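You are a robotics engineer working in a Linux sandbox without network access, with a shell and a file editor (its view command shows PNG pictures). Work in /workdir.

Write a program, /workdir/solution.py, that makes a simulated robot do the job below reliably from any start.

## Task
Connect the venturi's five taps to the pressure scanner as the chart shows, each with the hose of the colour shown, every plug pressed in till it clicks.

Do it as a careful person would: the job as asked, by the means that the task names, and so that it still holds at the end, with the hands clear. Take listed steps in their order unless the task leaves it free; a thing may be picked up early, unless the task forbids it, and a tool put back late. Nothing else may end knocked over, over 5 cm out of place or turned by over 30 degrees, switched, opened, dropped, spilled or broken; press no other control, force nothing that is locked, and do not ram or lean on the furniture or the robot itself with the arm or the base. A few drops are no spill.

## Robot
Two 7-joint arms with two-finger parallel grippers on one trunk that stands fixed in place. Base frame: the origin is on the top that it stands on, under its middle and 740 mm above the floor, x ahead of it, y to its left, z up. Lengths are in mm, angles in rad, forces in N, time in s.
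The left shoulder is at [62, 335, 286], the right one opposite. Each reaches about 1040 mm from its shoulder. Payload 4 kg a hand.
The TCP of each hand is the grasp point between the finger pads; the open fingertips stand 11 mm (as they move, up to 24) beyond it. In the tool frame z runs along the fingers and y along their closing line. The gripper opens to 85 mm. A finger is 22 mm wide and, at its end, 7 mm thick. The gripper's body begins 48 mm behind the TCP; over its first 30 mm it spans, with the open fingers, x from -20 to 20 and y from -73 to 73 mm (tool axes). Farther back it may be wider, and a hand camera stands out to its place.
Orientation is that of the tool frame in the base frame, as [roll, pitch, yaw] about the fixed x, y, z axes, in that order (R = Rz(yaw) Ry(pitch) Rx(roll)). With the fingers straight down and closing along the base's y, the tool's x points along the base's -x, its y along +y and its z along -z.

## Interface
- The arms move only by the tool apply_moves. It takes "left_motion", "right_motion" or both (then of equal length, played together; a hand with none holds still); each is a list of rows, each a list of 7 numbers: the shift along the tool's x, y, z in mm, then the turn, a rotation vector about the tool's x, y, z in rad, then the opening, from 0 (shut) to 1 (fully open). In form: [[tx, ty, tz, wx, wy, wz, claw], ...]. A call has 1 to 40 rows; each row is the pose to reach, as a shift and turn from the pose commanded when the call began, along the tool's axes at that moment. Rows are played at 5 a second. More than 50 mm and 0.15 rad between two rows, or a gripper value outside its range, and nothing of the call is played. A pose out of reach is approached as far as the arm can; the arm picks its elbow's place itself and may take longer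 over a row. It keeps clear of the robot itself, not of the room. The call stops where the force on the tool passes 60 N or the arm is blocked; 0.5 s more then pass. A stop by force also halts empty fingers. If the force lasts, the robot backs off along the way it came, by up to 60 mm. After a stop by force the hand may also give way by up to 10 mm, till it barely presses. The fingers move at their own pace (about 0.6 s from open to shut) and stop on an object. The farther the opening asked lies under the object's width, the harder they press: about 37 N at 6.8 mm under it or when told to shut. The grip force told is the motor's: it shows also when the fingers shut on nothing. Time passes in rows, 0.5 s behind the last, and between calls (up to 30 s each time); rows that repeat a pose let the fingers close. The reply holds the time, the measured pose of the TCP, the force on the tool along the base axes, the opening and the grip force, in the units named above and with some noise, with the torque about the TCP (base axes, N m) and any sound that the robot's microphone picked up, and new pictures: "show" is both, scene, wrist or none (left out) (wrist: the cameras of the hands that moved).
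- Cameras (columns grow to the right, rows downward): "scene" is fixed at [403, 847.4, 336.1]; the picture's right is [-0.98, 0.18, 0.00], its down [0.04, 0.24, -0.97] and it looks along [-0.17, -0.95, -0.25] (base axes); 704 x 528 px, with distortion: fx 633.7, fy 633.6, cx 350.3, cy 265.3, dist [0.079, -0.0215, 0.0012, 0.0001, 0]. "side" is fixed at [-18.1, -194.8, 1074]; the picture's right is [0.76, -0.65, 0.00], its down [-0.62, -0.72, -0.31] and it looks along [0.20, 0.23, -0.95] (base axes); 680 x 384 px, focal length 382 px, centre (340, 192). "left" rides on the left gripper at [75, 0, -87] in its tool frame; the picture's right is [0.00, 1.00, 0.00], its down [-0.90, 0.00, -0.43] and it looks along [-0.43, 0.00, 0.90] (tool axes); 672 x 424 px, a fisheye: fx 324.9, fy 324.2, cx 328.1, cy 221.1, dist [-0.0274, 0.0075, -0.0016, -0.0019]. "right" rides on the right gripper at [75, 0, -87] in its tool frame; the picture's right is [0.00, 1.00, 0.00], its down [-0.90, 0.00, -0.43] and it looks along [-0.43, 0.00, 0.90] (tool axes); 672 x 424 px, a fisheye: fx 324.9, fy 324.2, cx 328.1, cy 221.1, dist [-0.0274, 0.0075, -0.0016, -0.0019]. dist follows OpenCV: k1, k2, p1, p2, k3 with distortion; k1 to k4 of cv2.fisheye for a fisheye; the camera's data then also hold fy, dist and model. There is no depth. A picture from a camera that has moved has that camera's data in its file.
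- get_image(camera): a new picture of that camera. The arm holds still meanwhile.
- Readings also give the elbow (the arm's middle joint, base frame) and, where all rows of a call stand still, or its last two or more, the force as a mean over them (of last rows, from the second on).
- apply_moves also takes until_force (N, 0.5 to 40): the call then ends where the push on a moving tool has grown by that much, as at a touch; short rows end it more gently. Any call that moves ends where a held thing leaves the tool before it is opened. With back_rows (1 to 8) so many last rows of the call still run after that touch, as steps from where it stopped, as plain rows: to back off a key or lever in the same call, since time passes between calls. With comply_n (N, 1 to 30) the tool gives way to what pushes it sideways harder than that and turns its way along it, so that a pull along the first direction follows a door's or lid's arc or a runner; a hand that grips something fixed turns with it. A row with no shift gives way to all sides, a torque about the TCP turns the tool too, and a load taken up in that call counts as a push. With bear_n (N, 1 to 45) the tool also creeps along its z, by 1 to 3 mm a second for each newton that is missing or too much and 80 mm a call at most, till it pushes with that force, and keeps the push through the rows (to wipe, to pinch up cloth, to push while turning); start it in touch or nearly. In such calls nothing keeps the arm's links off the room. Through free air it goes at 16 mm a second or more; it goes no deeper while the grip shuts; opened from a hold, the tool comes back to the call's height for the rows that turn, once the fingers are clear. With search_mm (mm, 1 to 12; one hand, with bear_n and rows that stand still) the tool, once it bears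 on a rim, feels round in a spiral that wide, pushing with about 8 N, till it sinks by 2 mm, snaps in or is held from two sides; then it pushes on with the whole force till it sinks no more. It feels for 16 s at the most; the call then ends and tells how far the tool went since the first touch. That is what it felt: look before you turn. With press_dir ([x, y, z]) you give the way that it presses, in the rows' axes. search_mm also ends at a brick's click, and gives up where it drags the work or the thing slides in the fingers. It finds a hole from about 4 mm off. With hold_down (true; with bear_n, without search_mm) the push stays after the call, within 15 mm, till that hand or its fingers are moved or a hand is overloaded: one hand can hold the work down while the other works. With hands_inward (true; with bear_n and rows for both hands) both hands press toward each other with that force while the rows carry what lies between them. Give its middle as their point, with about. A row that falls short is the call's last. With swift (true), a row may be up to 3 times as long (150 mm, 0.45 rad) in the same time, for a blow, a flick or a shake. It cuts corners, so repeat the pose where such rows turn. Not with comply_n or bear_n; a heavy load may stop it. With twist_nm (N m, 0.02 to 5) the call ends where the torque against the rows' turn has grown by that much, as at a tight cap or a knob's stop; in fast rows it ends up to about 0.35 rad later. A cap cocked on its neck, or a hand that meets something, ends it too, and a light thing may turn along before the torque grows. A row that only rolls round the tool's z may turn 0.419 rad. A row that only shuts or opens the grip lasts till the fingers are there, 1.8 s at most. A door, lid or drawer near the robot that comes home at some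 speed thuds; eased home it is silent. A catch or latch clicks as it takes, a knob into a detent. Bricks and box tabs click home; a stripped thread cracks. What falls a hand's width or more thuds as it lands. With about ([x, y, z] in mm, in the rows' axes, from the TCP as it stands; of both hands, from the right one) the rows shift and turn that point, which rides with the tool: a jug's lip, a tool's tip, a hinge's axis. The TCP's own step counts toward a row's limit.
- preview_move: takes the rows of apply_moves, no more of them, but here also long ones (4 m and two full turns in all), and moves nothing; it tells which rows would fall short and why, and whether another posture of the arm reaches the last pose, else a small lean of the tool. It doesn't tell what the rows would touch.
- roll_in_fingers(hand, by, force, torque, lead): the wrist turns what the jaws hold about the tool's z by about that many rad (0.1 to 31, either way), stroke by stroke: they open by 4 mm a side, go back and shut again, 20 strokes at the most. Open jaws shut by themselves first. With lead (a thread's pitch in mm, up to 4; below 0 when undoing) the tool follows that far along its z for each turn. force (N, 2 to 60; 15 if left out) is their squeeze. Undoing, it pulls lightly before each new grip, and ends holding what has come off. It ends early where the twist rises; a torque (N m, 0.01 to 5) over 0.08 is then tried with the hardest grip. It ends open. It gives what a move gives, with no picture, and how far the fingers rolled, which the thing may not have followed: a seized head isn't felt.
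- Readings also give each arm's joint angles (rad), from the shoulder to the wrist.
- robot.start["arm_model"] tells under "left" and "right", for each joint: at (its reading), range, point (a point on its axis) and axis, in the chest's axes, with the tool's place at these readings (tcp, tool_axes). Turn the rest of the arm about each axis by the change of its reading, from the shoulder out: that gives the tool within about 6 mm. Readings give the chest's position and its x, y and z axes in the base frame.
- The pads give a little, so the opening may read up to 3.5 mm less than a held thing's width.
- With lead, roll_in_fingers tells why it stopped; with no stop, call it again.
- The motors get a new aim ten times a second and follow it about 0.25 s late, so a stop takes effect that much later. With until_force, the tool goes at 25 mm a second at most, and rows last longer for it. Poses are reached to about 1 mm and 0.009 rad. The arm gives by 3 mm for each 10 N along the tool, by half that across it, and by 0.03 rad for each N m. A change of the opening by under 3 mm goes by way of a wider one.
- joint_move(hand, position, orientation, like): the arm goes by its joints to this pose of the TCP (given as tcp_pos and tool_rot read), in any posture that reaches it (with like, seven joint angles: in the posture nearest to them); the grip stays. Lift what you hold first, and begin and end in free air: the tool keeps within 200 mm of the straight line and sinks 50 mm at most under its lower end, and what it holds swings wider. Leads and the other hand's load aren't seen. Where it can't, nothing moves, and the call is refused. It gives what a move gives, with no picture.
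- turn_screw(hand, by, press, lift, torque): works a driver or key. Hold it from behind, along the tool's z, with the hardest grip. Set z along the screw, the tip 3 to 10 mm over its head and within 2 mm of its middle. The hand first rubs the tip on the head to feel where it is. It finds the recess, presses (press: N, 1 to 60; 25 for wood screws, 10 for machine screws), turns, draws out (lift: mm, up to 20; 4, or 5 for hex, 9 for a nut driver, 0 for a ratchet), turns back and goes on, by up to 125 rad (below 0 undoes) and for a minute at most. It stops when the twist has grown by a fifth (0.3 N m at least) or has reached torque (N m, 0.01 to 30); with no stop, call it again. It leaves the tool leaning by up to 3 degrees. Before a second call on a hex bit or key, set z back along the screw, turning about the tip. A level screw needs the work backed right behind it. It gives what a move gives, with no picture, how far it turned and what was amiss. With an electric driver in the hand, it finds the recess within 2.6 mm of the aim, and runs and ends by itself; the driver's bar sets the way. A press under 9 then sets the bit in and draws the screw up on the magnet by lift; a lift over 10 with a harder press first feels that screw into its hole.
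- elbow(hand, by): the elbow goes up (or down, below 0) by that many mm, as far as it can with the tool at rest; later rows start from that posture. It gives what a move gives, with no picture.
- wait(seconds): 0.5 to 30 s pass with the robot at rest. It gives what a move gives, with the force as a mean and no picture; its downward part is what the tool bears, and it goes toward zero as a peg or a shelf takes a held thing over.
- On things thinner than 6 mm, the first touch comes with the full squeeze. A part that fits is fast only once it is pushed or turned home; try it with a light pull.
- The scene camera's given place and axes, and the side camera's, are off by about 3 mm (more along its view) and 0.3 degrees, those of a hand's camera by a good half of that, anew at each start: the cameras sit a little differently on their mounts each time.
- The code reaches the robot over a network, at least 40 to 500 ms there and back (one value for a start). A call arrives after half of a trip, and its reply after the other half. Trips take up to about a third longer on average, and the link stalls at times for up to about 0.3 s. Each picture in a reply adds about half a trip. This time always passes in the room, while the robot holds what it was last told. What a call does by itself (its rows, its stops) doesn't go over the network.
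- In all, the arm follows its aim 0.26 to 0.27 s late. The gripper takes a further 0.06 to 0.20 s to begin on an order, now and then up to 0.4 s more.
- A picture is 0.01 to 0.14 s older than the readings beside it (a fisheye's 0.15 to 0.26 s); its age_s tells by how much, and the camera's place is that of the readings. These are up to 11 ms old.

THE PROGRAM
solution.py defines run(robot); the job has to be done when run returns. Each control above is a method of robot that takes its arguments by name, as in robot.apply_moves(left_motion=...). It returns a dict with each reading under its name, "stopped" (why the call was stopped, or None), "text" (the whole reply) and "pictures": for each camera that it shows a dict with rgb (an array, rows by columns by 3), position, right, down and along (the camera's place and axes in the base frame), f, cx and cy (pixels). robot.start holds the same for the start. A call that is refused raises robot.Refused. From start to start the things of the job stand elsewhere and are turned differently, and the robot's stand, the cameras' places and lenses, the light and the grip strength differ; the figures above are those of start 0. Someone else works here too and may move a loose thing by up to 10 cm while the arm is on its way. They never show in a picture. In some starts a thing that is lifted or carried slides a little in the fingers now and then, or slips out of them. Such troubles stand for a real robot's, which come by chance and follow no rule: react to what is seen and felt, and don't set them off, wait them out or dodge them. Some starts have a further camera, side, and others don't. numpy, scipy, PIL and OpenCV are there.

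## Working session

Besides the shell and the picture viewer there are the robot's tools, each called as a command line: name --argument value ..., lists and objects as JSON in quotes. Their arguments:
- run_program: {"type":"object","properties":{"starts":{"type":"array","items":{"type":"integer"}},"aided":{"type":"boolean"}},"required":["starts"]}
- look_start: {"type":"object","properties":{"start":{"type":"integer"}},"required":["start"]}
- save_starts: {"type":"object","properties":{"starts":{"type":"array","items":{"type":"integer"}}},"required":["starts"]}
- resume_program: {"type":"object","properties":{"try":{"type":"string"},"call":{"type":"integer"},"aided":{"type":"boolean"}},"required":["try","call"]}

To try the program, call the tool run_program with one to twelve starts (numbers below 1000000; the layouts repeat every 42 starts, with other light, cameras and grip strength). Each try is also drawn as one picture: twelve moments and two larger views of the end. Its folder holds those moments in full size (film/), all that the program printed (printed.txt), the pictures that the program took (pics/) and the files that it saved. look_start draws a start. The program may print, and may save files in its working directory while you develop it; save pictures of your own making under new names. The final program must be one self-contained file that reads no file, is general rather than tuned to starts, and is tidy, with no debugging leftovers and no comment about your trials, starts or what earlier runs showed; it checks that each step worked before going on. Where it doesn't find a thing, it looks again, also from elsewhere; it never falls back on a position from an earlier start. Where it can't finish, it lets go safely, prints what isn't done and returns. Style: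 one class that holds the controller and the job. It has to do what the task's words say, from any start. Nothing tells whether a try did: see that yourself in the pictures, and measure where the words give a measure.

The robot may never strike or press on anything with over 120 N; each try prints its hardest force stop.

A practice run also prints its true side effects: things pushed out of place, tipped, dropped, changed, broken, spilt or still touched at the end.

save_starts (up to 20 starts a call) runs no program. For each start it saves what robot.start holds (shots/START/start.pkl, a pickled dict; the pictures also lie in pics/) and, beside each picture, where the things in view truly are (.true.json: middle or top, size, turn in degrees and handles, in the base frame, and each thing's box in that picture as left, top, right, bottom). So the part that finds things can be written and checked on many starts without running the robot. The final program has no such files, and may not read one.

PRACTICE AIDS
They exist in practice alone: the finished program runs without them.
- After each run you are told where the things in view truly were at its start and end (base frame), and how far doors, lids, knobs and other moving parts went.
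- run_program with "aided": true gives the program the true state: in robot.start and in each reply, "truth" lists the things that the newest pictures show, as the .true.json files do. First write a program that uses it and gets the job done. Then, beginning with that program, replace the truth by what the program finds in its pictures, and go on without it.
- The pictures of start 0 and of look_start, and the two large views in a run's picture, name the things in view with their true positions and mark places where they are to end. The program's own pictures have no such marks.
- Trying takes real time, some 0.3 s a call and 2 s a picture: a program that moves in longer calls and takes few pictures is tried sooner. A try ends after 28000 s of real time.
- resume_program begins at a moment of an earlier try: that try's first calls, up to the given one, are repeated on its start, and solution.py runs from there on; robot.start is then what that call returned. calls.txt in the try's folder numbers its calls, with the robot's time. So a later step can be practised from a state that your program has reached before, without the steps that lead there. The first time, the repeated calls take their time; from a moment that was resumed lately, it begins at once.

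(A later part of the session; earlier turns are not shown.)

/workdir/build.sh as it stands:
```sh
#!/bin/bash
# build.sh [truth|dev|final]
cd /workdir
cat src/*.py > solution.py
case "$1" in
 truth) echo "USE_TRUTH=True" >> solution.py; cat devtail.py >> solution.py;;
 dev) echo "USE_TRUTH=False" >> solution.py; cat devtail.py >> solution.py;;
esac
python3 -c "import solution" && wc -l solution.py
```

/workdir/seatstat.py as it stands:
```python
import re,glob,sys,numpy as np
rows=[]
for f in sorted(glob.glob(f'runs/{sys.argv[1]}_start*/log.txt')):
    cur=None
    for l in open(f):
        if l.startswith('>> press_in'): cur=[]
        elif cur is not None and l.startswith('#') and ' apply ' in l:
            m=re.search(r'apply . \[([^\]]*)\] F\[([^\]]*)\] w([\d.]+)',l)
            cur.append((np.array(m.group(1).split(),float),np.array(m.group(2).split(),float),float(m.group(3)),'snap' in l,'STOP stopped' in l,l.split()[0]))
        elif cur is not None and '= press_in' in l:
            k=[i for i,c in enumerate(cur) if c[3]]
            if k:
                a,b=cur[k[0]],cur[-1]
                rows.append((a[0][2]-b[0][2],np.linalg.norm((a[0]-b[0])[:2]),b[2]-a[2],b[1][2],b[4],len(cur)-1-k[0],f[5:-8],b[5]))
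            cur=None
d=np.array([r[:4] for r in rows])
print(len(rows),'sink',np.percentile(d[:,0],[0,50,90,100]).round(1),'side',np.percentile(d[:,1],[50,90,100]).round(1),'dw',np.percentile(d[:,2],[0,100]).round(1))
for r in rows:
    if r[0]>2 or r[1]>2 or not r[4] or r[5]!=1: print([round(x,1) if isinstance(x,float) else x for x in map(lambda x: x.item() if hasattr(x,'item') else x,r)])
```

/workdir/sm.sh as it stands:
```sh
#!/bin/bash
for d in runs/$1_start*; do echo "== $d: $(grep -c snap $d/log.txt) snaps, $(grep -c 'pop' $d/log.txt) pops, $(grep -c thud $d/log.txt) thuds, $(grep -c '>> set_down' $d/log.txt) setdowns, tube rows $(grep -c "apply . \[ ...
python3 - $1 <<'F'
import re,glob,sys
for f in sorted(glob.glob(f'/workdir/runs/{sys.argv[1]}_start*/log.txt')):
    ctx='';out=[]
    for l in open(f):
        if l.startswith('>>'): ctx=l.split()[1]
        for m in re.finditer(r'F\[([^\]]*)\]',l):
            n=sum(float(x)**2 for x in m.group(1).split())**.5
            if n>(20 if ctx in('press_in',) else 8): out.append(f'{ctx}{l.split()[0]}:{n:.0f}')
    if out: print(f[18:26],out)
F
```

```bash
cd /workdir && cp -r src old/src045 && ./sm.sh 045; grep -h -A1 "'until_force': 26" runs/045_*/log.txt | sed 's/the force on the tool ch.*tool g//; s/  */ /g' | cut -c1-170; python3 seatstat.py 045 | head -1; ./build.sh final && cp solution.py old/final046.py && awk 'length>120' solution.py | wc -l; python3 -c "
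import os
S=[1262,2943,5888,11767,23528,47052,94097,188183,376345,752669,903036,987039]
print([s%42 for s in S],[s for s in S if any(d.endswith('_start%d'%s) for d in os.listdir('runs'))])"
```

```text
== runs/045_start168023: 10 snaps, 0 pops, 0 thuds, 0 setdowns, tube rows 6, draws 0
168:Setback: the fingers missed the hanging plug
== runs/045_start451: 10 snaps, 0 pops, 0 thuds, 0 setdowns, tube rows 0, draws 0
== runs/045_start452: 10 snaps, 0 pops, 0 thuds, 0 setdowns, tube rows 0, draws 0
== runs/045_start455: 10 snaps, 0 pops, 0 thuds, 0 setdowns, tube rows 0, draws 0
== runs/045_start456: 10 snaps, 0 pops, 0 thuds, 0 setdowns, tube rows 0, draws 1
== runs/045_start457: 10 snaps, 0 pops, 0 thuds, 0 setdowns, tube rows 0, draws 0
== runs/045_start458: 10 snaps, 0 pops, 0 thuds, 0 setdowns, tube rows 0, draws 1
== runs/045_start459: 10 snaps, 0 pops, 0 thuds, 0 setdowns, tube rows 0, draws 0
371:REFUSED joint_move it found no way there; nothing moved [0.11, 0.337, -0.641, 1.778, -1.203, 0.447, -0.906] [-0.178, 0.411, -1.26, 1.816, -1.899, -0.464, -0.695] [1.168, -0.084, -0.113, 1.705, -0.
== runs/045_start460: 10 snaps, 0 pops, 0 thuds, 0 setdowns, tube rows 0, draws 0
== runs/045_start461: 10 snaps, 0 pops, 0 thuds, 0 setdowns, tube rows 0, draws 0
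== runs/045_start6021: 10 snaps, 0 pops, 0 thuds, 0 setdowns, tube rows 0, draws 0
== runs/045_start672025: 10 snaps, 0 pops, 0 thuds, 0 setdowns, tube rows 0, draws 0
start168 ['let_go#184:11', 'let_go#184:12', 'press_in#414:20']
start457 ['press_in#338:22']
start672 ['press_in#332:21']
#414 998s apply r [234.5 105.4 79.9] F[ 2. -1. 20.] w15.9 {'until_force': 26.0} ['heard: snap']
#415 1001s apply r [236.1 105. 74.7] F[2. 1. 2.] w15.9 {'until_force': 10.7} STOP stopped in row 15 (right hand): 
--
#272 617s apply r [198.7 208.6 81.4] F[ 2. -7. 17.] w16.2 {'until_force': 26.0} ['heard: snap']
#273 621s apply r [199.4 208.3 76.1] F[ 2. -1. 0.] w16.2 {'until_force': 13.899999999999999} STOP stopped in row 18 (right hand): 
--
#338 738s apply r [237.8 104.9 81.8] F[-1. -1. 22.] w15.9 {'until_force': 26.0} ['heard: snap']
#339 741s apply r [238.4 105. 81.4] F[ 1. 3. -1.] w15.9 {'until_force': 8.7} STOP stopped in row 7 (right hand): o 
--
#80 190s apply r [249.3 256.1 79.9] F[-1. -4. 16.] w15.9 {'until_force': 26.0} ['heard: snap']
#81 195s apply r [249.6 256.1 74.6] F[ 0. -1. 1.] w15.9 {'until_force': 14.899999999999999} STOP stopped in row 20 (right hand): 
--
#332 755s apply r [186.8 152.9 80.3] F[-1. -6. 20.] w16.0 {'until_force': 26.0} ['heard: snap']
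#333 758s apply r [188.1 153.1 79.6] F[3. 2. 0.] w16.0 {'until_force': 10.5} STOP stopped in row 9 (right hand): o 
120 sink [-0.2  0.1  3.4  5.3] side [0.2 0.6 1.6] dw [-0.5  0.6]
1642 solution.py
0
[2, 3, 8, 7, 8, 12, 17, 23, 25, 29, 36, 39] []
```

```bash
cd /workdir && cmp solution.py old/final046.py && python3 -c "
import os
S=[1260,2942,5885,11766,23531,47058,94100,188181,376346,752669,903033,987034]
print([s%42 for s in S],[s for s in S if any(d.endswith('_start%d'%s) for d in os.listdir('runs'))])"
```

```text
[0, 2, 5, 6, 11, 18, 20, 21, 26, 29, 33, 34] []
```

run_program --starts '[1260,2942,5885,11766,23531,47058,94100,188181,376346,752669,903033,987034]'

```text
start 1260: the program ran to its end; ended at 792 s after 400 calls; force stops 0; side effects: none; picture: runs/046_start1260/film.png
truly, at the start (base frame, mm): red pressure hose middle [180.0, -68.0, 9.0]; red hose plug middle [63.0, -62.0, 8.0], turned -80.0 degrees; red hose plug middle [287.0, -23.0, 8.0], turned -80.0 degrees; yellow pressure hose middle [197.0, -320.0, 4.0]; yellow hose plug middle [102.0, -252.0, 8.0], turned -113.0 degrees; yellow hose plug middle [312.0, -340.0, 8.0], turned -113.0 degrees; green pressure hose middle [260.0, -43.0, 4.0]; green hose plug middle [152.0, 2.0, 8.0], turned -99.0 degrees; green hose plug middle [377.0, -35.0, 8.0], turned -99.0 degrees; blue pressure hose middle [280.0, -181.0, 4.0]; blue hose plug middle [162.0, -183.0, 8.0], turned -76.0 degrees; blue hose plug middle [383.0, -127.0, 8.0], turned -76.0 degrees; white pressure hose middle [294.0, -114.0, 4.0]; white hose plug middle [177.0, -103.0, 8.0], turned -82.0 degrees; white hose plug middle [403.0, -72.0, 8.0], turned -82.0 degrees; venturi logbook middle [578.0,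 -290.0, 7.0], turned -177.0 degrees
truly, at the end (base frame, mm): red pressure hose middle [284.0, 309.0, 98.0]; red hose plug middle [325.0, 265.0, 55.0], turned -4.0 degrees; red hose plug middle [205.0, 320.0, 57.0], turned -3.0 degrees; yellow pressure hose middle [272.0, 220.0, 104.0]; yellow hose plug middle [325.0, 155.0, 55.0], turned 134.0 degrees; yellow hose plug middle [205.0, 265.0, 57.0], turned 66.0 degrees; green pressure hose middle [277.0, 257.0, 107.0]; green hose plug middle [205.0, 210.0, 57.0], turned 35.0 degrees; green hose plug middle [325.0, 320.0, 55.0], turned -31.0 degrees; blue pressure hose middle [254.0, 109.0, 113.0]; blue hose plug middle [205.0, 155.0, 57.0], turned -90.0 degrees; blue hose plug middle [325.0, 100.0, 55.0], turned 171.0 degrees; white pressure hose middle [248.0, 167.0, 99.0]; white hose plug middle [325.0, 210.0, 55.0], turned 165.0 degrees; white hose plug middle [205.0, 100.0, 57.0], turned 159.0 degrees; cell thumb nut middle [325.0, 665.0, 8.0], turned -90.0 degrees
All five hoses are connected.

start 2942: the program ran to its end; ended at 1073 s after 473 calls; force stops 0; side effects: none; picture: runs/046_start2942/film.png
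truly, at the start (base frame, mm): red pressure hose middle [202.0, -36.0, 5.0]; red hose plug middle [102.0, 27.0, 8.0], turned -109.0 degrees; red hose plug middle [319.0, -50.0, 9.0], turned -110.0 degrees; yellow pressure hose middle [245.0, -285.0, 4.0]; yellow hose plug middle [132.0, -256.0, 8.0], turned -91.0 degrees; yellow hose plug middle [360.0, -261.0, 8.0], turned -91.0 degrees; green pressure hose middle [288.0, -44.0, 4.0]; green hose plug middle [183.0, 8.0, 8.0], turned -103.0 degrees; green hose plug middle [405.0, -43.0, 8.0], turned -103.0 degrees; blue pressure hose middle [334.0, -202.0, 4.0]; blue hose plug middle [221.0, -168.0, 8.0], turned -94.0 degrees; blue hose plug middle [449.0, -182.0, 8.0], turned -94.0 degrees; white pressure hose middle [293.0, -91.0, 6.0]; white hose plug middle [198.0, -29.0, 9.0], turned -112.0 degrees; white hose plug middle [407.0, -88.0, 8.0], turned -99.0 degrees; venturi logbook middle [628.0, -290.0, 7.0], turned -177.0 degrees
truly, at the end (base frame, mm): red pressure hose middle [308.0, 269.0, 104.0]; red hose plug middle [255.0, 320.0, 57.0], turned -46.0 degrees; red hose plug middle [375.0, 265.0, 55.0], turned -140.0 degrees; yellow pressure hose middle [322.0, 218.0, 108.0]; yellow hose plug middle [255.0, 265.0, 57.0], turned -38.0 degrees; yellow hose plug middle [375.0, 155.0, 55.0], turned 135.0 degrees; green pressure hose middle [320.0, 251.0, 107.0]; green hose plug middle [255.0, 210.0, 57.0], turned -102.0 degrees; green hose plug middle [375.0, 320.0, 55.0], turned -117.0 degrees; blue pressure hose middle [305.0, 111.0, 114.0]; blue hose plug middle [255.0, 155.0, 57.0], turned -81.0 degrees; blue hose plug middle [375.0, 100.0, 55.0], turned 155.0 degrees; white pressure hose middle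 [314.0, 160.0, 114.0]; white hose plug middle [375.0, 210.0, 55.0], turned 13.0 degrees; white hose plug middle [255.0, 101.0, 57.0], turned 172.0 degrees; cell thumb nut middle [310.0, 665.0, 8.0], turned -90.0 degrees
Setback: the hose no longer lies free where it was seen
Setback: the fingers missed the hose
Setback: the hose no longer lies free where it was seen
All five hoses are connected.

start 5885: the program ran to its end; ended at 828 s after 353 calls; force stops 0; side effects: none; picture: runs/046_start5885/film.png
truly, at the start (base frame, mm): red pressure hose middle [187.0, -124.0, 5.0]; red hose plug middle [70.0, -109.0, 8.0], turned -83.0 degrees; red hose plug middle [296.0, -84.0, 8.0], turned -82.0 degrees; yellow pressure hose middle [323.0, -371.0, 4.0]; yellow hose plug middle [211.0, -339.0, 8.0], turned -93.0 degrees; yellow hose plug middle [438.0, -351.0, 8.0], turned -93.0 degrees; green pressure hose middle [294.0, -104.0, 4.0]; green hose plug middle [186.0, -57.0, 8.0], turned -100.0 degrees; green hose plug middle [411.0, -97.0, 8.0], turned -100.0 degrees; blue pressure hose middle [292.0, -312.0, 4.0]; blue hose plug middle [178.0, -283.0, 8.0], turned -91.0 degrees; blue hose plug middle [406.0, -287.0, 8.0], turned -91.0 degrees; white pressure hose middle [177.0, -208.0, 4.0]; white hose plug middle [71.0, -160.0, 8.0], turned -101.0 degrees; white hose plug middle [294.0, -204.0, 8.0], turned -101.0 degrees; hose chart middle [553.0, 193.0, 133.0], turned -89.0 degrees
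truly, at the end (base frame, mm): red pressure hose middle [307.0, 219.0, 103.0]; red hose plug middle [255.0, 270.0, 57.0], turned -50.0 degrees; red hose plug middle [375.0, 215.0, 55.0], turned -141.0 degrees; yellow pressure hose middle [328.0, 173.0, 107.0]; yellow hose plug middle [375.0, 105.0, 55.0], turned 26.0 degrees; yellow hose plug middle [255.0, 215.0, 57.0], turned 73.0 degrees; green pressure hose middle [327.0, 207.0, 110.0]; green hose plug middle [255.0, 160.0, 57.0], turned 30.0 degrees; green hose plug middle [375.0, 269.0, 55.0], turned -13.0 degrees; blue pressure hose middle [305.0, 59.0, 111.0]; blue hose plug middle [255.0, 105.0, 57.0], turned -88.0 degrees; blue hose plug middle [375.0, 50.0, 55.0], turned 161.0 degrees; white pressure hose middle [324.0, 92.0, 103.0]; white hose plug middle [255.0, 50.0, 57.0], turned -44.0 degrees; white hose plug middle [375.0, 160.0, 55.0], turned -129.0 degrees
All five hoses are connected.

start 11766: the program ran to its end; ended at 980 s after 408 calls; force stops 0; side effects: none; picture: runs/046_start11766/film.png
truly, at the start (base frame, mm): red pressure hose middle [240.0, -162.0, 4.0]; red hose plug middle [125.0, -139.0, 8.0], turned -88.0 degrees; red hose plug middle [352.0, -132.0, 8.0], turned -88.0 degrees; yellow pressure hose middle [192.0, -302.0, 4.0]; yellow hose plug middle [84.0, -259.0, 8.0], turned -98.0 degrees; yellow hose plug middle [309.0, -293.0, 8.0], turned -98.0 degrees; green pressure hose middle [363.0, -40.0, 4.0]; green hose plug middle [256.0, -6.0, 8.0], turned -96.0 degrees; green hose plug middle [483.0, -29.0, 8.0], turned -96.0 degrees; blue pressure hose middle [117.0, -201.0, 4.0]; blue hose plug middle [33.0, -119.0, 8.0], turned -121.0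 degrees; blue hose plug middle [228.0, -237.0, 8.0], turned -121.0 degrees; white pressure hose middle [293.0, -99.0, 4.0]; white hose plug middle [177.0, -85.0, 8.0], turned -84.0 degrees; white hose plug middle [404.0, -60.0, 8.0], turned -83.0 degrees; venturi logbook middle [578.0, -290.0, 7.0], turned -177.0 degrees
truly, at the end (base frame, mm): red pressure hose middle [282.0, 313.0, 91.0]; red hose plug middle [325.0, 265.0, 55.0], turned 26.0 degrees; red hose plug middle [206.0, 320.0, 57.0], turned 13.0 degrees; yellow pressure hose middle [260.0, 213.0, 104.0]; yellow hose plug middle [205.0, 265.0, 57.0], turned 36.0 degrees; yellow hose plug middle [325.0, 155.0, 55.0], turned -146.0 degrees; green pressure hose middle [251.0, 277.0, 106.0]; green hose plug middle [325.0, 320.0, 55.0], turned 157.0 degrees; green hose plug middle [205.0, 210.0, 58.0], turned 140.0 degrees; blue pressure hose middle [255.0, 105.0, 110.0]; blue hose plug middle [204.0, 155.0, 57.0], turned -50.0 degrees; blue hose plug middle [325.0, 99.0, 56.0], turned -151.0 degrees; white pressure hose middle [273.0, 146.0, 101.0]; white hose plug middle [205.0, 100.0, 57.0], turned -17.0 degrees; white hose plug middle [325.0, 210.0, 55.0], turned -138.0 degrees; cell thumb nut middle [325.0, 665.0, 8.0], turned -90.0 degrees
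All five hoses are connected.

start 23531: the program ran to its end; ended at 859 s after 382 calls; force stops 0; side effects: none; picture: runs/046_start23531/film.png
truly, at the start (base frame, mm): red pressure hose middle [402.0, -212.0, 10.0]; red hose plug middle [303.0, -149.0, 8.0], turned -110.0 degrees; red hose plug middle [518.0, -226.0, 8.0], turned -110.0 degrees; yellow pressure hose middle [259.0, -401.0, 4.0]; yellow hose plug middle [150.0, -358.0, 8.0], turned -98.0 degrees; yellow hose plug middle [376.0, -391.0, 8.0], turned -98.0 degrees; green pressure hose middle [248.0, -116.0, 4.0]; green hose plug middle [135.0, -86.0, 8.0], turned -91.0 degrees; green hose plug middle [363.0, -91.0, 8.0], turned -91.0 degrees; blue pressure hose middle [313.0, -324.0, 4.0]; blue hose plug middle [199.0, -298.0, 8.0], turned -89.0 degrees; blue hose plug middle [427.0, -296.0, 8.0], turned -89.0 degrees; white pressure hose middle [312.0, -257.0, 4.0]; white hose plug middle [203.0, -214.0, 8.0], turned -98.0 degrees; white hose plug middle [429.0, -247.0, 8.0], turned -98.0 degrees; hose chart middle [560.0, 116.0, 133.0], turned -98.0 degrees
truly, at the end (base frame, mm): red pressure hose middle [306.0, 169.0, 105.0]; red hose plug middle [255.0, 220.0, 57.0], turned -65.0 degrees; red hose plug middle [375.0, 165.0, 55.0], turned -164.0 degrees; yellow pressure hose middle [302.0, 96.0, 101.0]; yellow hose plug middle [255.0, 165.0, 57.0], turned -89.0 degrees; yellow hose plug middle [375.0, 55.0, 55.0], turned -153.0 degrees; green pressure hose middle [308.0, 165.0, 106.0]; green hose plug middle [375.0, 220.0, 55.0], turned 158.0 degrees; green hose plug middle [255.0, 110.0, 57.0], turned 12.0 degrees; blue pressure hose middle [330.0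, 51.0, 110.0]; blue hose plug middle [375.0, 0.0, 55.0], turned 23.0 degrees; blue hose plug middle [255.0, 55.0, 57.0], turned 58.0 degrees; white pressure hose middle [321.0, 50.0, 113.0]; white hose plug middle [255.0, 0.0, 57.0], turned 35.0 degrees; white hose plug middle [375.0, 110.0, 55.0], turned -87.0 degrees; yellow wedge baffle middle [242.0, 541.0, 5.0], turned -160.0 degrees
All five hoses are connected.

start 47058: the program ran to its end; ended at 798 s after 380 calls; force stops 0; side effects: none; picture: runs/046_start47058/film.png
truly, at the start (base frame, mm): red pressure hose middle [285.0, -232.0, 4.0]; red hose plug middle [170.0, -208.0, 8.0], turned -88.0 degrees; red hose plug middle [398.0, -202.0, 8.0], turned -88.0 degrees; yellow pressure hose middle [297.0, -331.0, 4.0]; yellow hose plug middle [192.0, -281.0, 8.0], turned -103.0 degrees; yellow hose plug middle [414.0, -330.0, 8.0], turned -103.0 degrees; green pressure hose middle [303.0, -71.0, 4.0]; green hose plug middle [186.0, -59.0, 8.0], turned -82.0 degrees; green hose plug middle [412.0, -29.0, 8.0], turned -82.0 degrees; blue pressure hose middle [402.0, -280.0, 4.0]; blue hose plug middle [286.0, -298.0, 8.0], turned -68.0 degrees; blue hose plug middle [497.0, -212.0, 8.0], turned -68.0 degrees; white pressure hose middle [374.0, -171.0, 4.0]; white hose plug middle [261.0, -157.0, 8.0], turned -84.0 degrees; white hose plug middle [488.0, -135.0, 8.0], turned -85.0 degrees; hose chart middle [587.0, 150.0, 133.0], turned -88.0 degrees
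truly, at the end (base frame, mm): red pressure hose middle [308.0, 221.0, 108.0]; red hose plug middle [255.0, 270.0, 57.0], turned -49.0 degrees; red hose plug middle [375.0, 215.0, 55.0], turned -163.0 degrees; yellow pressure hose middle [309.0, 153.0, 111.0]; yellow hose plug middle [255.0, 215.0, 57.0], turned -63.0 degrees; yellow hose plug middle [375.0, 105.0, 55.0], turned 151.0 degrees; green pressure hose middle [302.0, 225.0, 108.0]; green hose plug middle [375.0, 270.0, 55.0], turned -165.0 degrees; green hose plug middle [255.0, 160.0, 57.0], turned 136.0 degrees; blue pressure hose middle [304.0, 60.0, 106.0]; blue hose plug middle [255.0, 105.0, 57.0], turned -98.0 degrees; blue hose plug middle [375.0, 50.0, 55.0], turned 140.0 degrees; white pressure hose middle [301.0, 120.0, 103.0]; white hose plug middle [375.0, 160.0, 55.0], turned 166.0 degrees; white hose plug middle [255.0, 50.0, 57.0], turned 138.0 degrees; yellow wedge baffle middle [242.0, 591.0, 5.0], turned -160.0 degrees
All five hoses are connected.

start 94100: the program ran to its end; ended at 927 s after 360 calls; force stops 0; side effects: none; picture: runs/046_start94100/film.png
truly, at the start (base frame, mm): red pressure hose middle [208.0, -83.0, 17.0]; red hose plug middle [92.0, -84.0, 8.0], turned -81.0 degrees; red hose plug middle [319.0, -57.0, 8.0], turned -87.0 degrees; yellow pressure hose middle [230.0, -305.0, 4.0]; yellow hose plug middle [141.0, -228.0, 8.0], turned -118.0 degrees; yellow hose plug middle [343.0, -334.0, 8.0], turned -118.0 degrees; green pressure hose middle [380.0, -87.0, 4.0]; green hose plug middle [264.0, -74.0, 8.0], turned -83.0 degrees; green hose plug middle [490.0, -47.0, 8.0], turned -83.0 degrees; blue pressure hose middle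 [310.0, -237.0, 4.0]; blue hose plug middle [197.0, -206.0, 8.0], turned -92.0 degrees; blue hose plug middle [425.0, -215.0, 8.0], turned -92.0 degrees; white pressure hose middle [249.0, -152.0, 4.0]; white hose plug middle [152.0, -86.0, 8.0], turned -110.0 degrees; white hose plug middle [365.0, -167.0, 8.0], turned -111.0 degrees; venturi logbook middle [628.0, -340.0, 7.0], turned -177.0 degrees
truly, at the end (base frame, mm): red pressure hose middle [308.0, 231.0, 112.0]; red hose plug middle [255.0, 270.0, 57.0], turned -39.0 degrees; red hose plug middle [375.0, 215.0, 55.0], turned -171.0 degrees; yellow pressure hose middle [326.0, 169.0, 109.0]; yellow hose plug middle [255.0, 215.0, 57.0], turned -46.0 degrees; yellow hose plug middle [375.0, 105.0, 55.0], turned 133.0 degrees; green pressure hose middle [325.0, 208.0, 111.0]; green hose plug middle [255.0, 160.0, 57.0], turned 36.0 degrees; green hose plug middle [375.0, 270.0, 55.0], turned -30.0 degrees; blue pressure hose middle [305.0, 62.0, 113.0]; blue hose plug middle [255.0, 105.0, 57.0], turned -93.0 degrees; blue hose plug middle [375.0, 50.0, 55.0], turned 156.0 degrees; white pressure hose middle [330.0, 94.0, 94.0]; white hose plug middle [255.0, 50.0, 57.0], turned 19.0 degrees; white hose plug middle [375.0, 160.0, 55.0], turned -31.0 degrees; cell thumb nut middle [310.0, 615.0, 8.0], turned -90.0 degrees
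All five hoses are connected.

start 188181: the program ran to its end; ended at 764 s after 346 calls; force stops 0; side effects: none; picture: runs/046_start188181/film.png
truly, at the start (base frame, mm): red pressure hose middle [333.0, -215.0, 4.0]; red hose plug middle [218.0, -192.0, 8.0], turned -88.0 degrees; red hose plug middle [445.0, -185.0, 8.0], turned -88.0 degrees; yellow pressure hose middle [267.0, -356.0, 4.0]; yellow hose plug middle [155.0, -324.0, 8.0], turned -93.0 degrees; yellow hose plug middle [382.0, -337.0, 8.0], turned -93.0 degrees; green pressure hose middle [296.0, -102.0, 7.0]; green hose plug middle [182.0, -68.0, 8.0], turned -92.0 degrees; green hose plug middle [413.0, -89.0, 8.0], turned -98.0 degrees; blue pressure hose middle [348.0, -297.0, 4.0]; blue hose plug middle [243.0, -243.0, 8.0], turned -104.0 degrees; blue hose plug middle [464.0, -299.0, 8.0], turned -104.0 degrees; white pressure hose middle [220.0, -110.0, 4.0]; white hose plug middle [105.0, -130.0, 8.0], turned -67.0 degrees; white hose plug middle [316.0, -42.0, 8.0], turned -67.0 degrees; hose chart middle [583.0, 199.0, 133.0], turned -86.0 degrees
truly, at the end (base frame, mm): red pressure hose middle [307.0, 222.0, 112.0]; red hose plug middle [255.0, 270.0, 57.0], turned -44.0 degrees; red hose plug middle [375.0, 215.0, 55.0], turned -154.0 degrees; yellow pressure hose middle [316.0, 161.0, 109.0]; yellow hose plug middle [255.0, 215.0, 57.0], turned -36.0 degrees; yellow hose plug middle [375.0, 105.0, 55.0], turned 153.0 degrees; green pressure hose middle [327.0, 205.0, 110.0]; green hose plug middle [255.0, 160.0, 57.0], turned 27.0 degrees; green hose plug middle [375.0, 270.0, 55.0], turned -28.0 degrees; blue pressure hose middle [305.0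, 56.0, 112.0]; blue hose plug middle [255.0, 105.0, 57.0], turned -88.0 degrees; blue hose plug middle [375.0, 50.0, 55.0], turned -170.0 degrees; white pressure hose middle [325.0, 91.0, 105.0]; white hose plug middle [255.0, 50.0, 57.0], turned -43.0 degrees; white hose plug middle [375.0, 160.0, 55.0], turned -109.0 degrees; cell thumb nut middle [375.0, 615.0, 8.0], turned -90.0 degrees
All five hoses are connected.

start 376346: the program ran to its end; ended at 737 s after 352 calls; force stops 0; side effects: none; picture: runs/046_start376346/film.png
truly, at the start (base frame, mm): red pressure hose middle [221.0, -84.0, 6.0]; red hose plug middle [111.0, -34.0, 8.0], turned -102.0 degrees; red hose plug middle [334.0, -78.0, 8.0], turned -100.0 degrees; yellow pressure hose middle [230.0, -324.0, 4.0]; yellow hose plug middle [139.0, -251.0, 8.0], turned -116.0 degrees; yellow hose plug middle [344.0, -350.0, 8.0], turned -116.0 degrees; green pressure hose middle [350.0, -121.0, 13.0]; green hose plug middle [237.0, -102.0, 8.0], turned -87.0 degrees; green hose plug middle [465.0, -88.0, 8.0], turned -87.0 degrees; blue pressure hose middle [317.0, -234.0, 4.0]; blue hose plug middle [200.0, -223.0, 8.0], turned -82.0 degrees; blue hose plug middle [426.0, -193.0, 8.0], turned -82.0 degrees; white pressure hose middle [283.0, -180.0, 4.0]; white hose plug middle [166.0, -180.0, 8.0], turned -77.0 degrees; white hose plug middle [388.0, -128.0, 8.0], turned -77.0 degrees; hose chart middle [564.0, 173.0, 133.0], turned -83.0 degrees
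truly, at the end (base frame, mm): red pressure hose middle [310.0, 249.0, 120.0]; red hose plug middle [255.0, 270.0, 57.0], turned -29.0 degrees; red hose plug middle [375.0, 215.0, 55.0], turned 134.0 degrees; yellow pressure hose middle [318.0, 160.0, 107.0]; yellow hose plug middle [255.0, 215.0, 57.0], turned -52.0 degrees; yellow hose plug middle [375.0, 105.0, 55.0], turned 139.0 degrees; green pressure hose middle [328.0, 206.0, 107.0]; green hose plug middle [255.0, 160.0, 57.0], turned 47.0 degrees; green hose plug middle [375.0, 270.0, 55.0], turned -37.0 degrees; blue pressure hose middle [304.0, 59.0, 112.0]; blue hose plug middle [255.0, 105.0, 57.0], turned -92.0 degrees; blue hose plug middle [375.0, 50.0, 55.0], turned 170.0 degrees; white pressure hose middle [323.0, 91.0, 106.0]; white hose plug middle [255.0, 50.0, 57.0], turned -46.0 degrees; white hose plug middle [375.0, 160.0, 55.0], turned -118.0 degrees; cell thumb nut middle [375.0, 615.0, 8.0], turned -90.0 degrees
All five hoses are connected.

start 752669: the program ran to its end; ended at 929 s after 405 calls; force stops 0; side effects: none; picture: runs/046_start752669/film.png
truly, at the start (base frame, mm): red pressure hose middle [322.0, -180.0, 4.0]; red hose plug middle [205.0, -165.0, 8.0], turned -84.0 degrees; red hose plug middle [432.0, -140.0, 8.0], turned -84.0 degrees; yellow pressure hose middle [164.0, -284.0, 4.0]; yellow hose plug middle [76.0, -208.0, 8.0], turned -118.0 degrees; yellow hose plug middle [278.0, -314.0, 8.0], turned -118.0 degrees; green pressure hose middle [175.0, 28.0, 4.0]; green hose plug middle [74.0, 87.0, 8.0], turned -107.0 degrees; green hose plug middle [292.0, 20.0, 8.0], turned -107.0 degrees; blue pressure hose middle [160.0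, -228.0, 4.0]; blue hose plug middle [69.0, -155.0, 8.0], turned -115.0 degrees; blue hose plug middle [274.0, -253.0, 8.0], turned -115.0 degrees; white pressure hose middle [362.0, -79.0, 4.0]; white hose plug middle [256.0, -29.0, 8.0], turned -102.0 degrees; white hose plug middle [479.0, -77.0, 8.0], turned -102.0 degrees; venturi logbook middle [578.0, -290.0, 7.0], turned -177.0 degrees
truly, at the end (base frame, mm): red pressure hose middle [281.0, 315.0, 94.0]; red hose plug middle [325.0, 265.0, 55.0], turned 30.0 degrees; red hose plug middle [205.0, 320.0, 57.0], turned 13.0 degrees; yellow pressure hose middle [276.0, 223.0, 101.0]; yellow hose plug middle [325.0, 155.0, 55.0], turned 91.0 degrees; yellow hose plug middle [205.0, 265.0, 57.0], turned 68.0 degrees; green pressure hose middle [265.0, 270.0, 103.0]; green hose plug middle [205.0, 210.0, 57.0], turned -6.0 degrees; green hose plug middle [325.0, 320.0, 55.0], turned 171.0 degrees; blue pressure hose middle [258.0, 103.0, 109.0]; blue hose plug middle [205.0, 155.0, 57.0], turned -56.0 degrees; blue hose plug middle [325.0, 100.0, 55.0], turned -126.0 degrees; white pressure hose middle [248.0, 169.0, 95.0]; white hose plug middle [325.0, 210.0, 55.0], turned 151.0 degrees; white hose plug middle [205.0, 100.0, 57.0], turned 158.0 degrees; cell thumb nut middle [325.0, 665.0, 8.0], turned -90.0 degrees
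All five hoses are connected.

start 903033: the program ran to its end; ended at 826 s after 356 calls; force stops 0; side effects: none; picture: runs/046_start903033/film.png
truly, at the start (base frame, mm): red pressure hose middle [419.0, -99.0, 4.0]; red hose plug middle [306.0, -63.0, 8.0], turned -94.0 degrees; red hose plug middle [534.0, -81.0, 8.0], turned -95.0 degrees; yellow pressure hose middle [299.0, -371.0, 4.0]; yellow hose plug middle [184.0, -355.0, 8.0], turned -85.0 degrees; yellow hose plug middle [411.0, -334.0, 8.0], turned -85.0 degrees; green pressure hose middle [309.0, -97.0, 8.0]; green hose plug middle [193.0, -76.0, 8.0], turned -87.0 degrees; green hose plug middle [422.0, -65.0, 8.0], turned -89.0 degrees; blue pressure hose middle [337.0, -241.0, 4.0]; blue hose plug middle [220.0, -245.0, 8.0], turned -75.0 degrees; blue hose plug middle [440.0, -186.0, 8.0], turned -75.0 degrees; white pressure hose middle [266.0, -176.0, 4.0]; white hose plug middle [154.0, -143.0, 8.0], turned -93.0 degrees; white hose plug middle [381.0, -156.0, 8.0], turned -93.0 degrees; hose chart middle [543.0, 248.0, 133.0], turned -79.0 degrees
truly, at the end (base frame, mm): red pressure hose middle [320.0, 267.0, 112.0]; red hose plug middle [375.0, 215.0, 55.0], turned 42.0 degrees; red hose plug middle [255.0, 270.0, 57.0], turned 155.0 degrees; yellow pressure hose middle [330.0, 175.0, 103.0]; yellow hose plug middle [375.0, 105.0, 55.0], turned 39.0 degrees; yellow hose plug middle [255.0, 215.0, 57.0], turned 37.0 degrees; green pressure hose middle [328.0, 208.0, 106.0]; green hose plug middle [255.0, 160.0, 57.0], turned 30.0 degrees; green hose plug middle [375.0, 270.0, 55.0], turned -6.0 degrees; blue pressure hose middle [306.0, 58.0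, 112.0]; blue hose plug middle [255.0, 105.0, 57.0], turned -88.0 degrees; blue hose plug middle [376.0, 50.0, 55.0], turned 171.0 degrees; white pressure hose middle [300.0, 119.0, 101.0]; white hose plug middle [375.0, 160.0, 55.0], turned 163.0 degrees; white hose plug middle [255.0, 50.0, 57.0], turned 134.0 degrees; cell thumb nut middle [375.0, 615.0, 8.0], turned -90.0 degrees
All five hoses are connected.

start 987034: the program ran to its end; ended at 863 s after 371 calls; force stops 0; side effects: none; picture: runs/046_start987034/film.png
truly, at the start (base frame, mm): red pressure hose middle [275.0, -152.0, 4.0]; red hose plug middle [160.0, -128.0, 8.0], turned -89.0 degrees; red hose plug middle [389.0, -124.0, 8.0], turned -90.0 degrees; yellow pressure hose middle [273.0, -323.0, 4.0]; yellow hose plug middle [156.0, -331.0, 8.0], turned -73.0 degrees; yellow hose plug middle [374.0, -264.0, 8.0], turned -73.0 degrees; green pressure hose middle [191.0, 16.0, 6.0]; green hose plug middle [105.0, 95.0, 8.0], turned -119.0 degrees; green hose plug middle [304.0, -15.0, 8.0], turned -119.0 degrees; blue pressure hose middle [141.0, -139.0, 4.0]; blue hose plug middle [26.0, -117.0, 8.0], turned -87.0 degrees; blue hose plug middle [253.0, -106.0, 8.0], turned -87.0 degrees; white pressure hose middle [219.0, -94.0, 4.0]; white hose plug middle [110.0, -38.0, 8.0], turned -106.0 degrees; white hose plug middle [329.0, -101.0, 8.0], turned -106.0 degrees; hose chart middle [526.0, 302.0, 133.0], turned -88.0 degrees
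truly, at the end (base frame, mm): red pressure hose middle [278.0, 308.0, 97.0]; red hose plug middle [325.0, 265.0, 55.0], turned 58.0 degrees; red hose plug middle [205.0, 320.0, 57.0], turned -21.0 degrees; yellow pressure hose middle [272.0, 219.0, 111.0]; yellow hose plug middle [205.0, 265.0, 57.0], turned -32.0 degrees; yellow hose plug middle [325.0, 155.0, 55.0], turned 139.0 degrees; green pressure hose middle [253.0, 276.0, 108.0]; green hose plug middle [325.0, 320.0, 55.0], turned -157.0 degrees; green hose plug middle [205.0, 210.0, 57.0], turned 148.0 degrees; blue pressure hose middle [255.0, 108.0, 112.0]; blue hose plug middle [205.0, 155.0, 57.0], turned -92.0 degrees; blue hose plug middle [325.0, 100.0, 55.0], turned 169.0 degrees; white pressure hose middle [272.0, 146.0, 106.0]; white hose plug middle [205.0, 100.0, 57.0], turned -23.0 degrees; white hose plug middle [325.0, 210.0, 55.0], turned -124.0 degrees; hose chart middle [526.0, 302.0, 133.0], turned -88.0 degrees
All five hoses are connected.
```

View /workdir/runs/046_start11766/film.png

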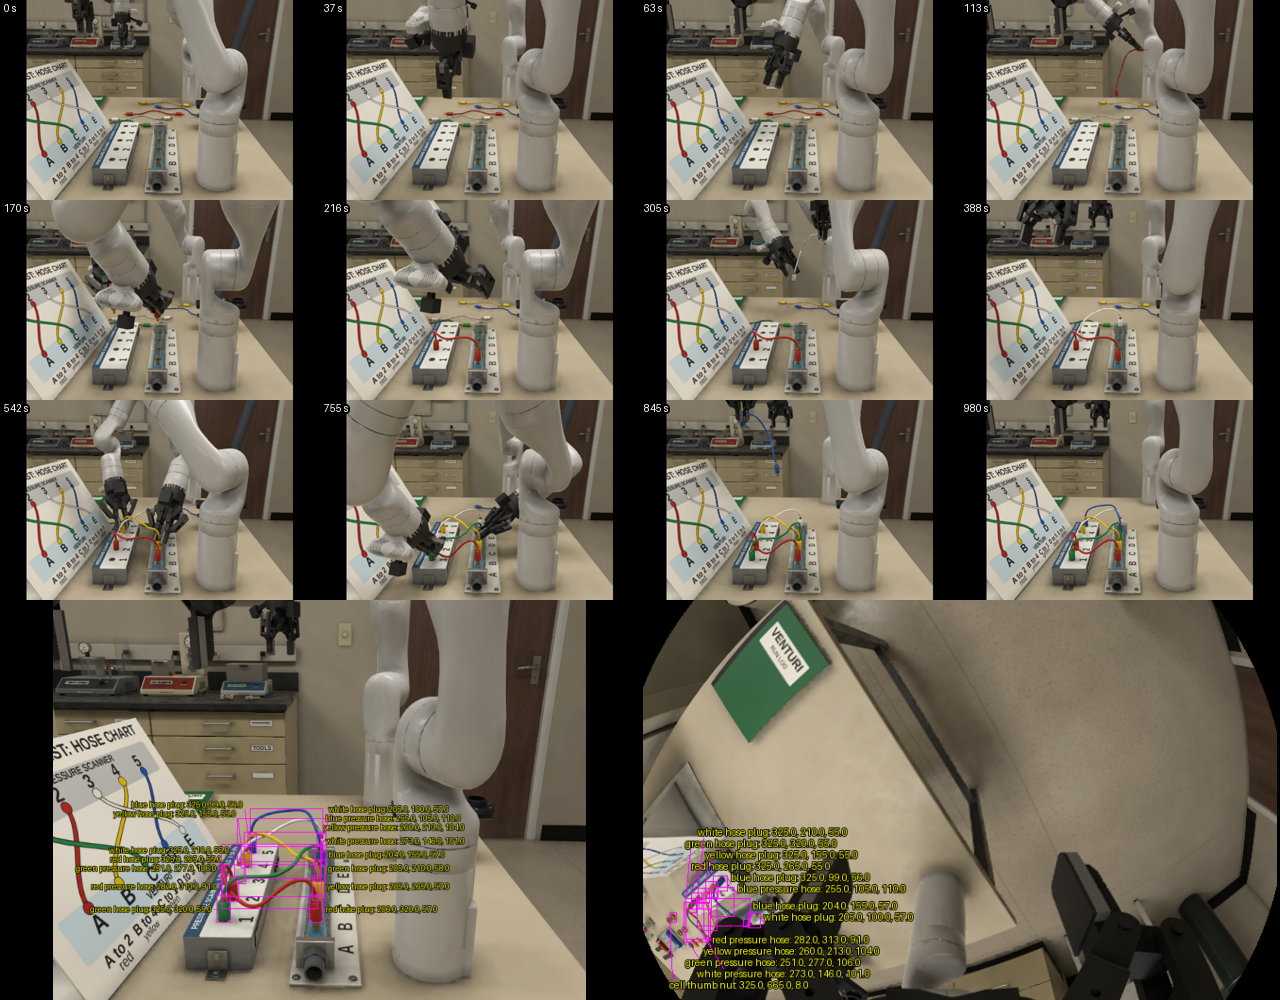

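```bash
cd /workdir && cmp solution.py runs/046_start1260/solution.py && echo "solution.py is the file just tried"; grep -c "^class " solution.py; grep -nc "open(\|pickle\|truth\|DEV" solution.py
```

```text
solution.py is the file just tried
1
0
```

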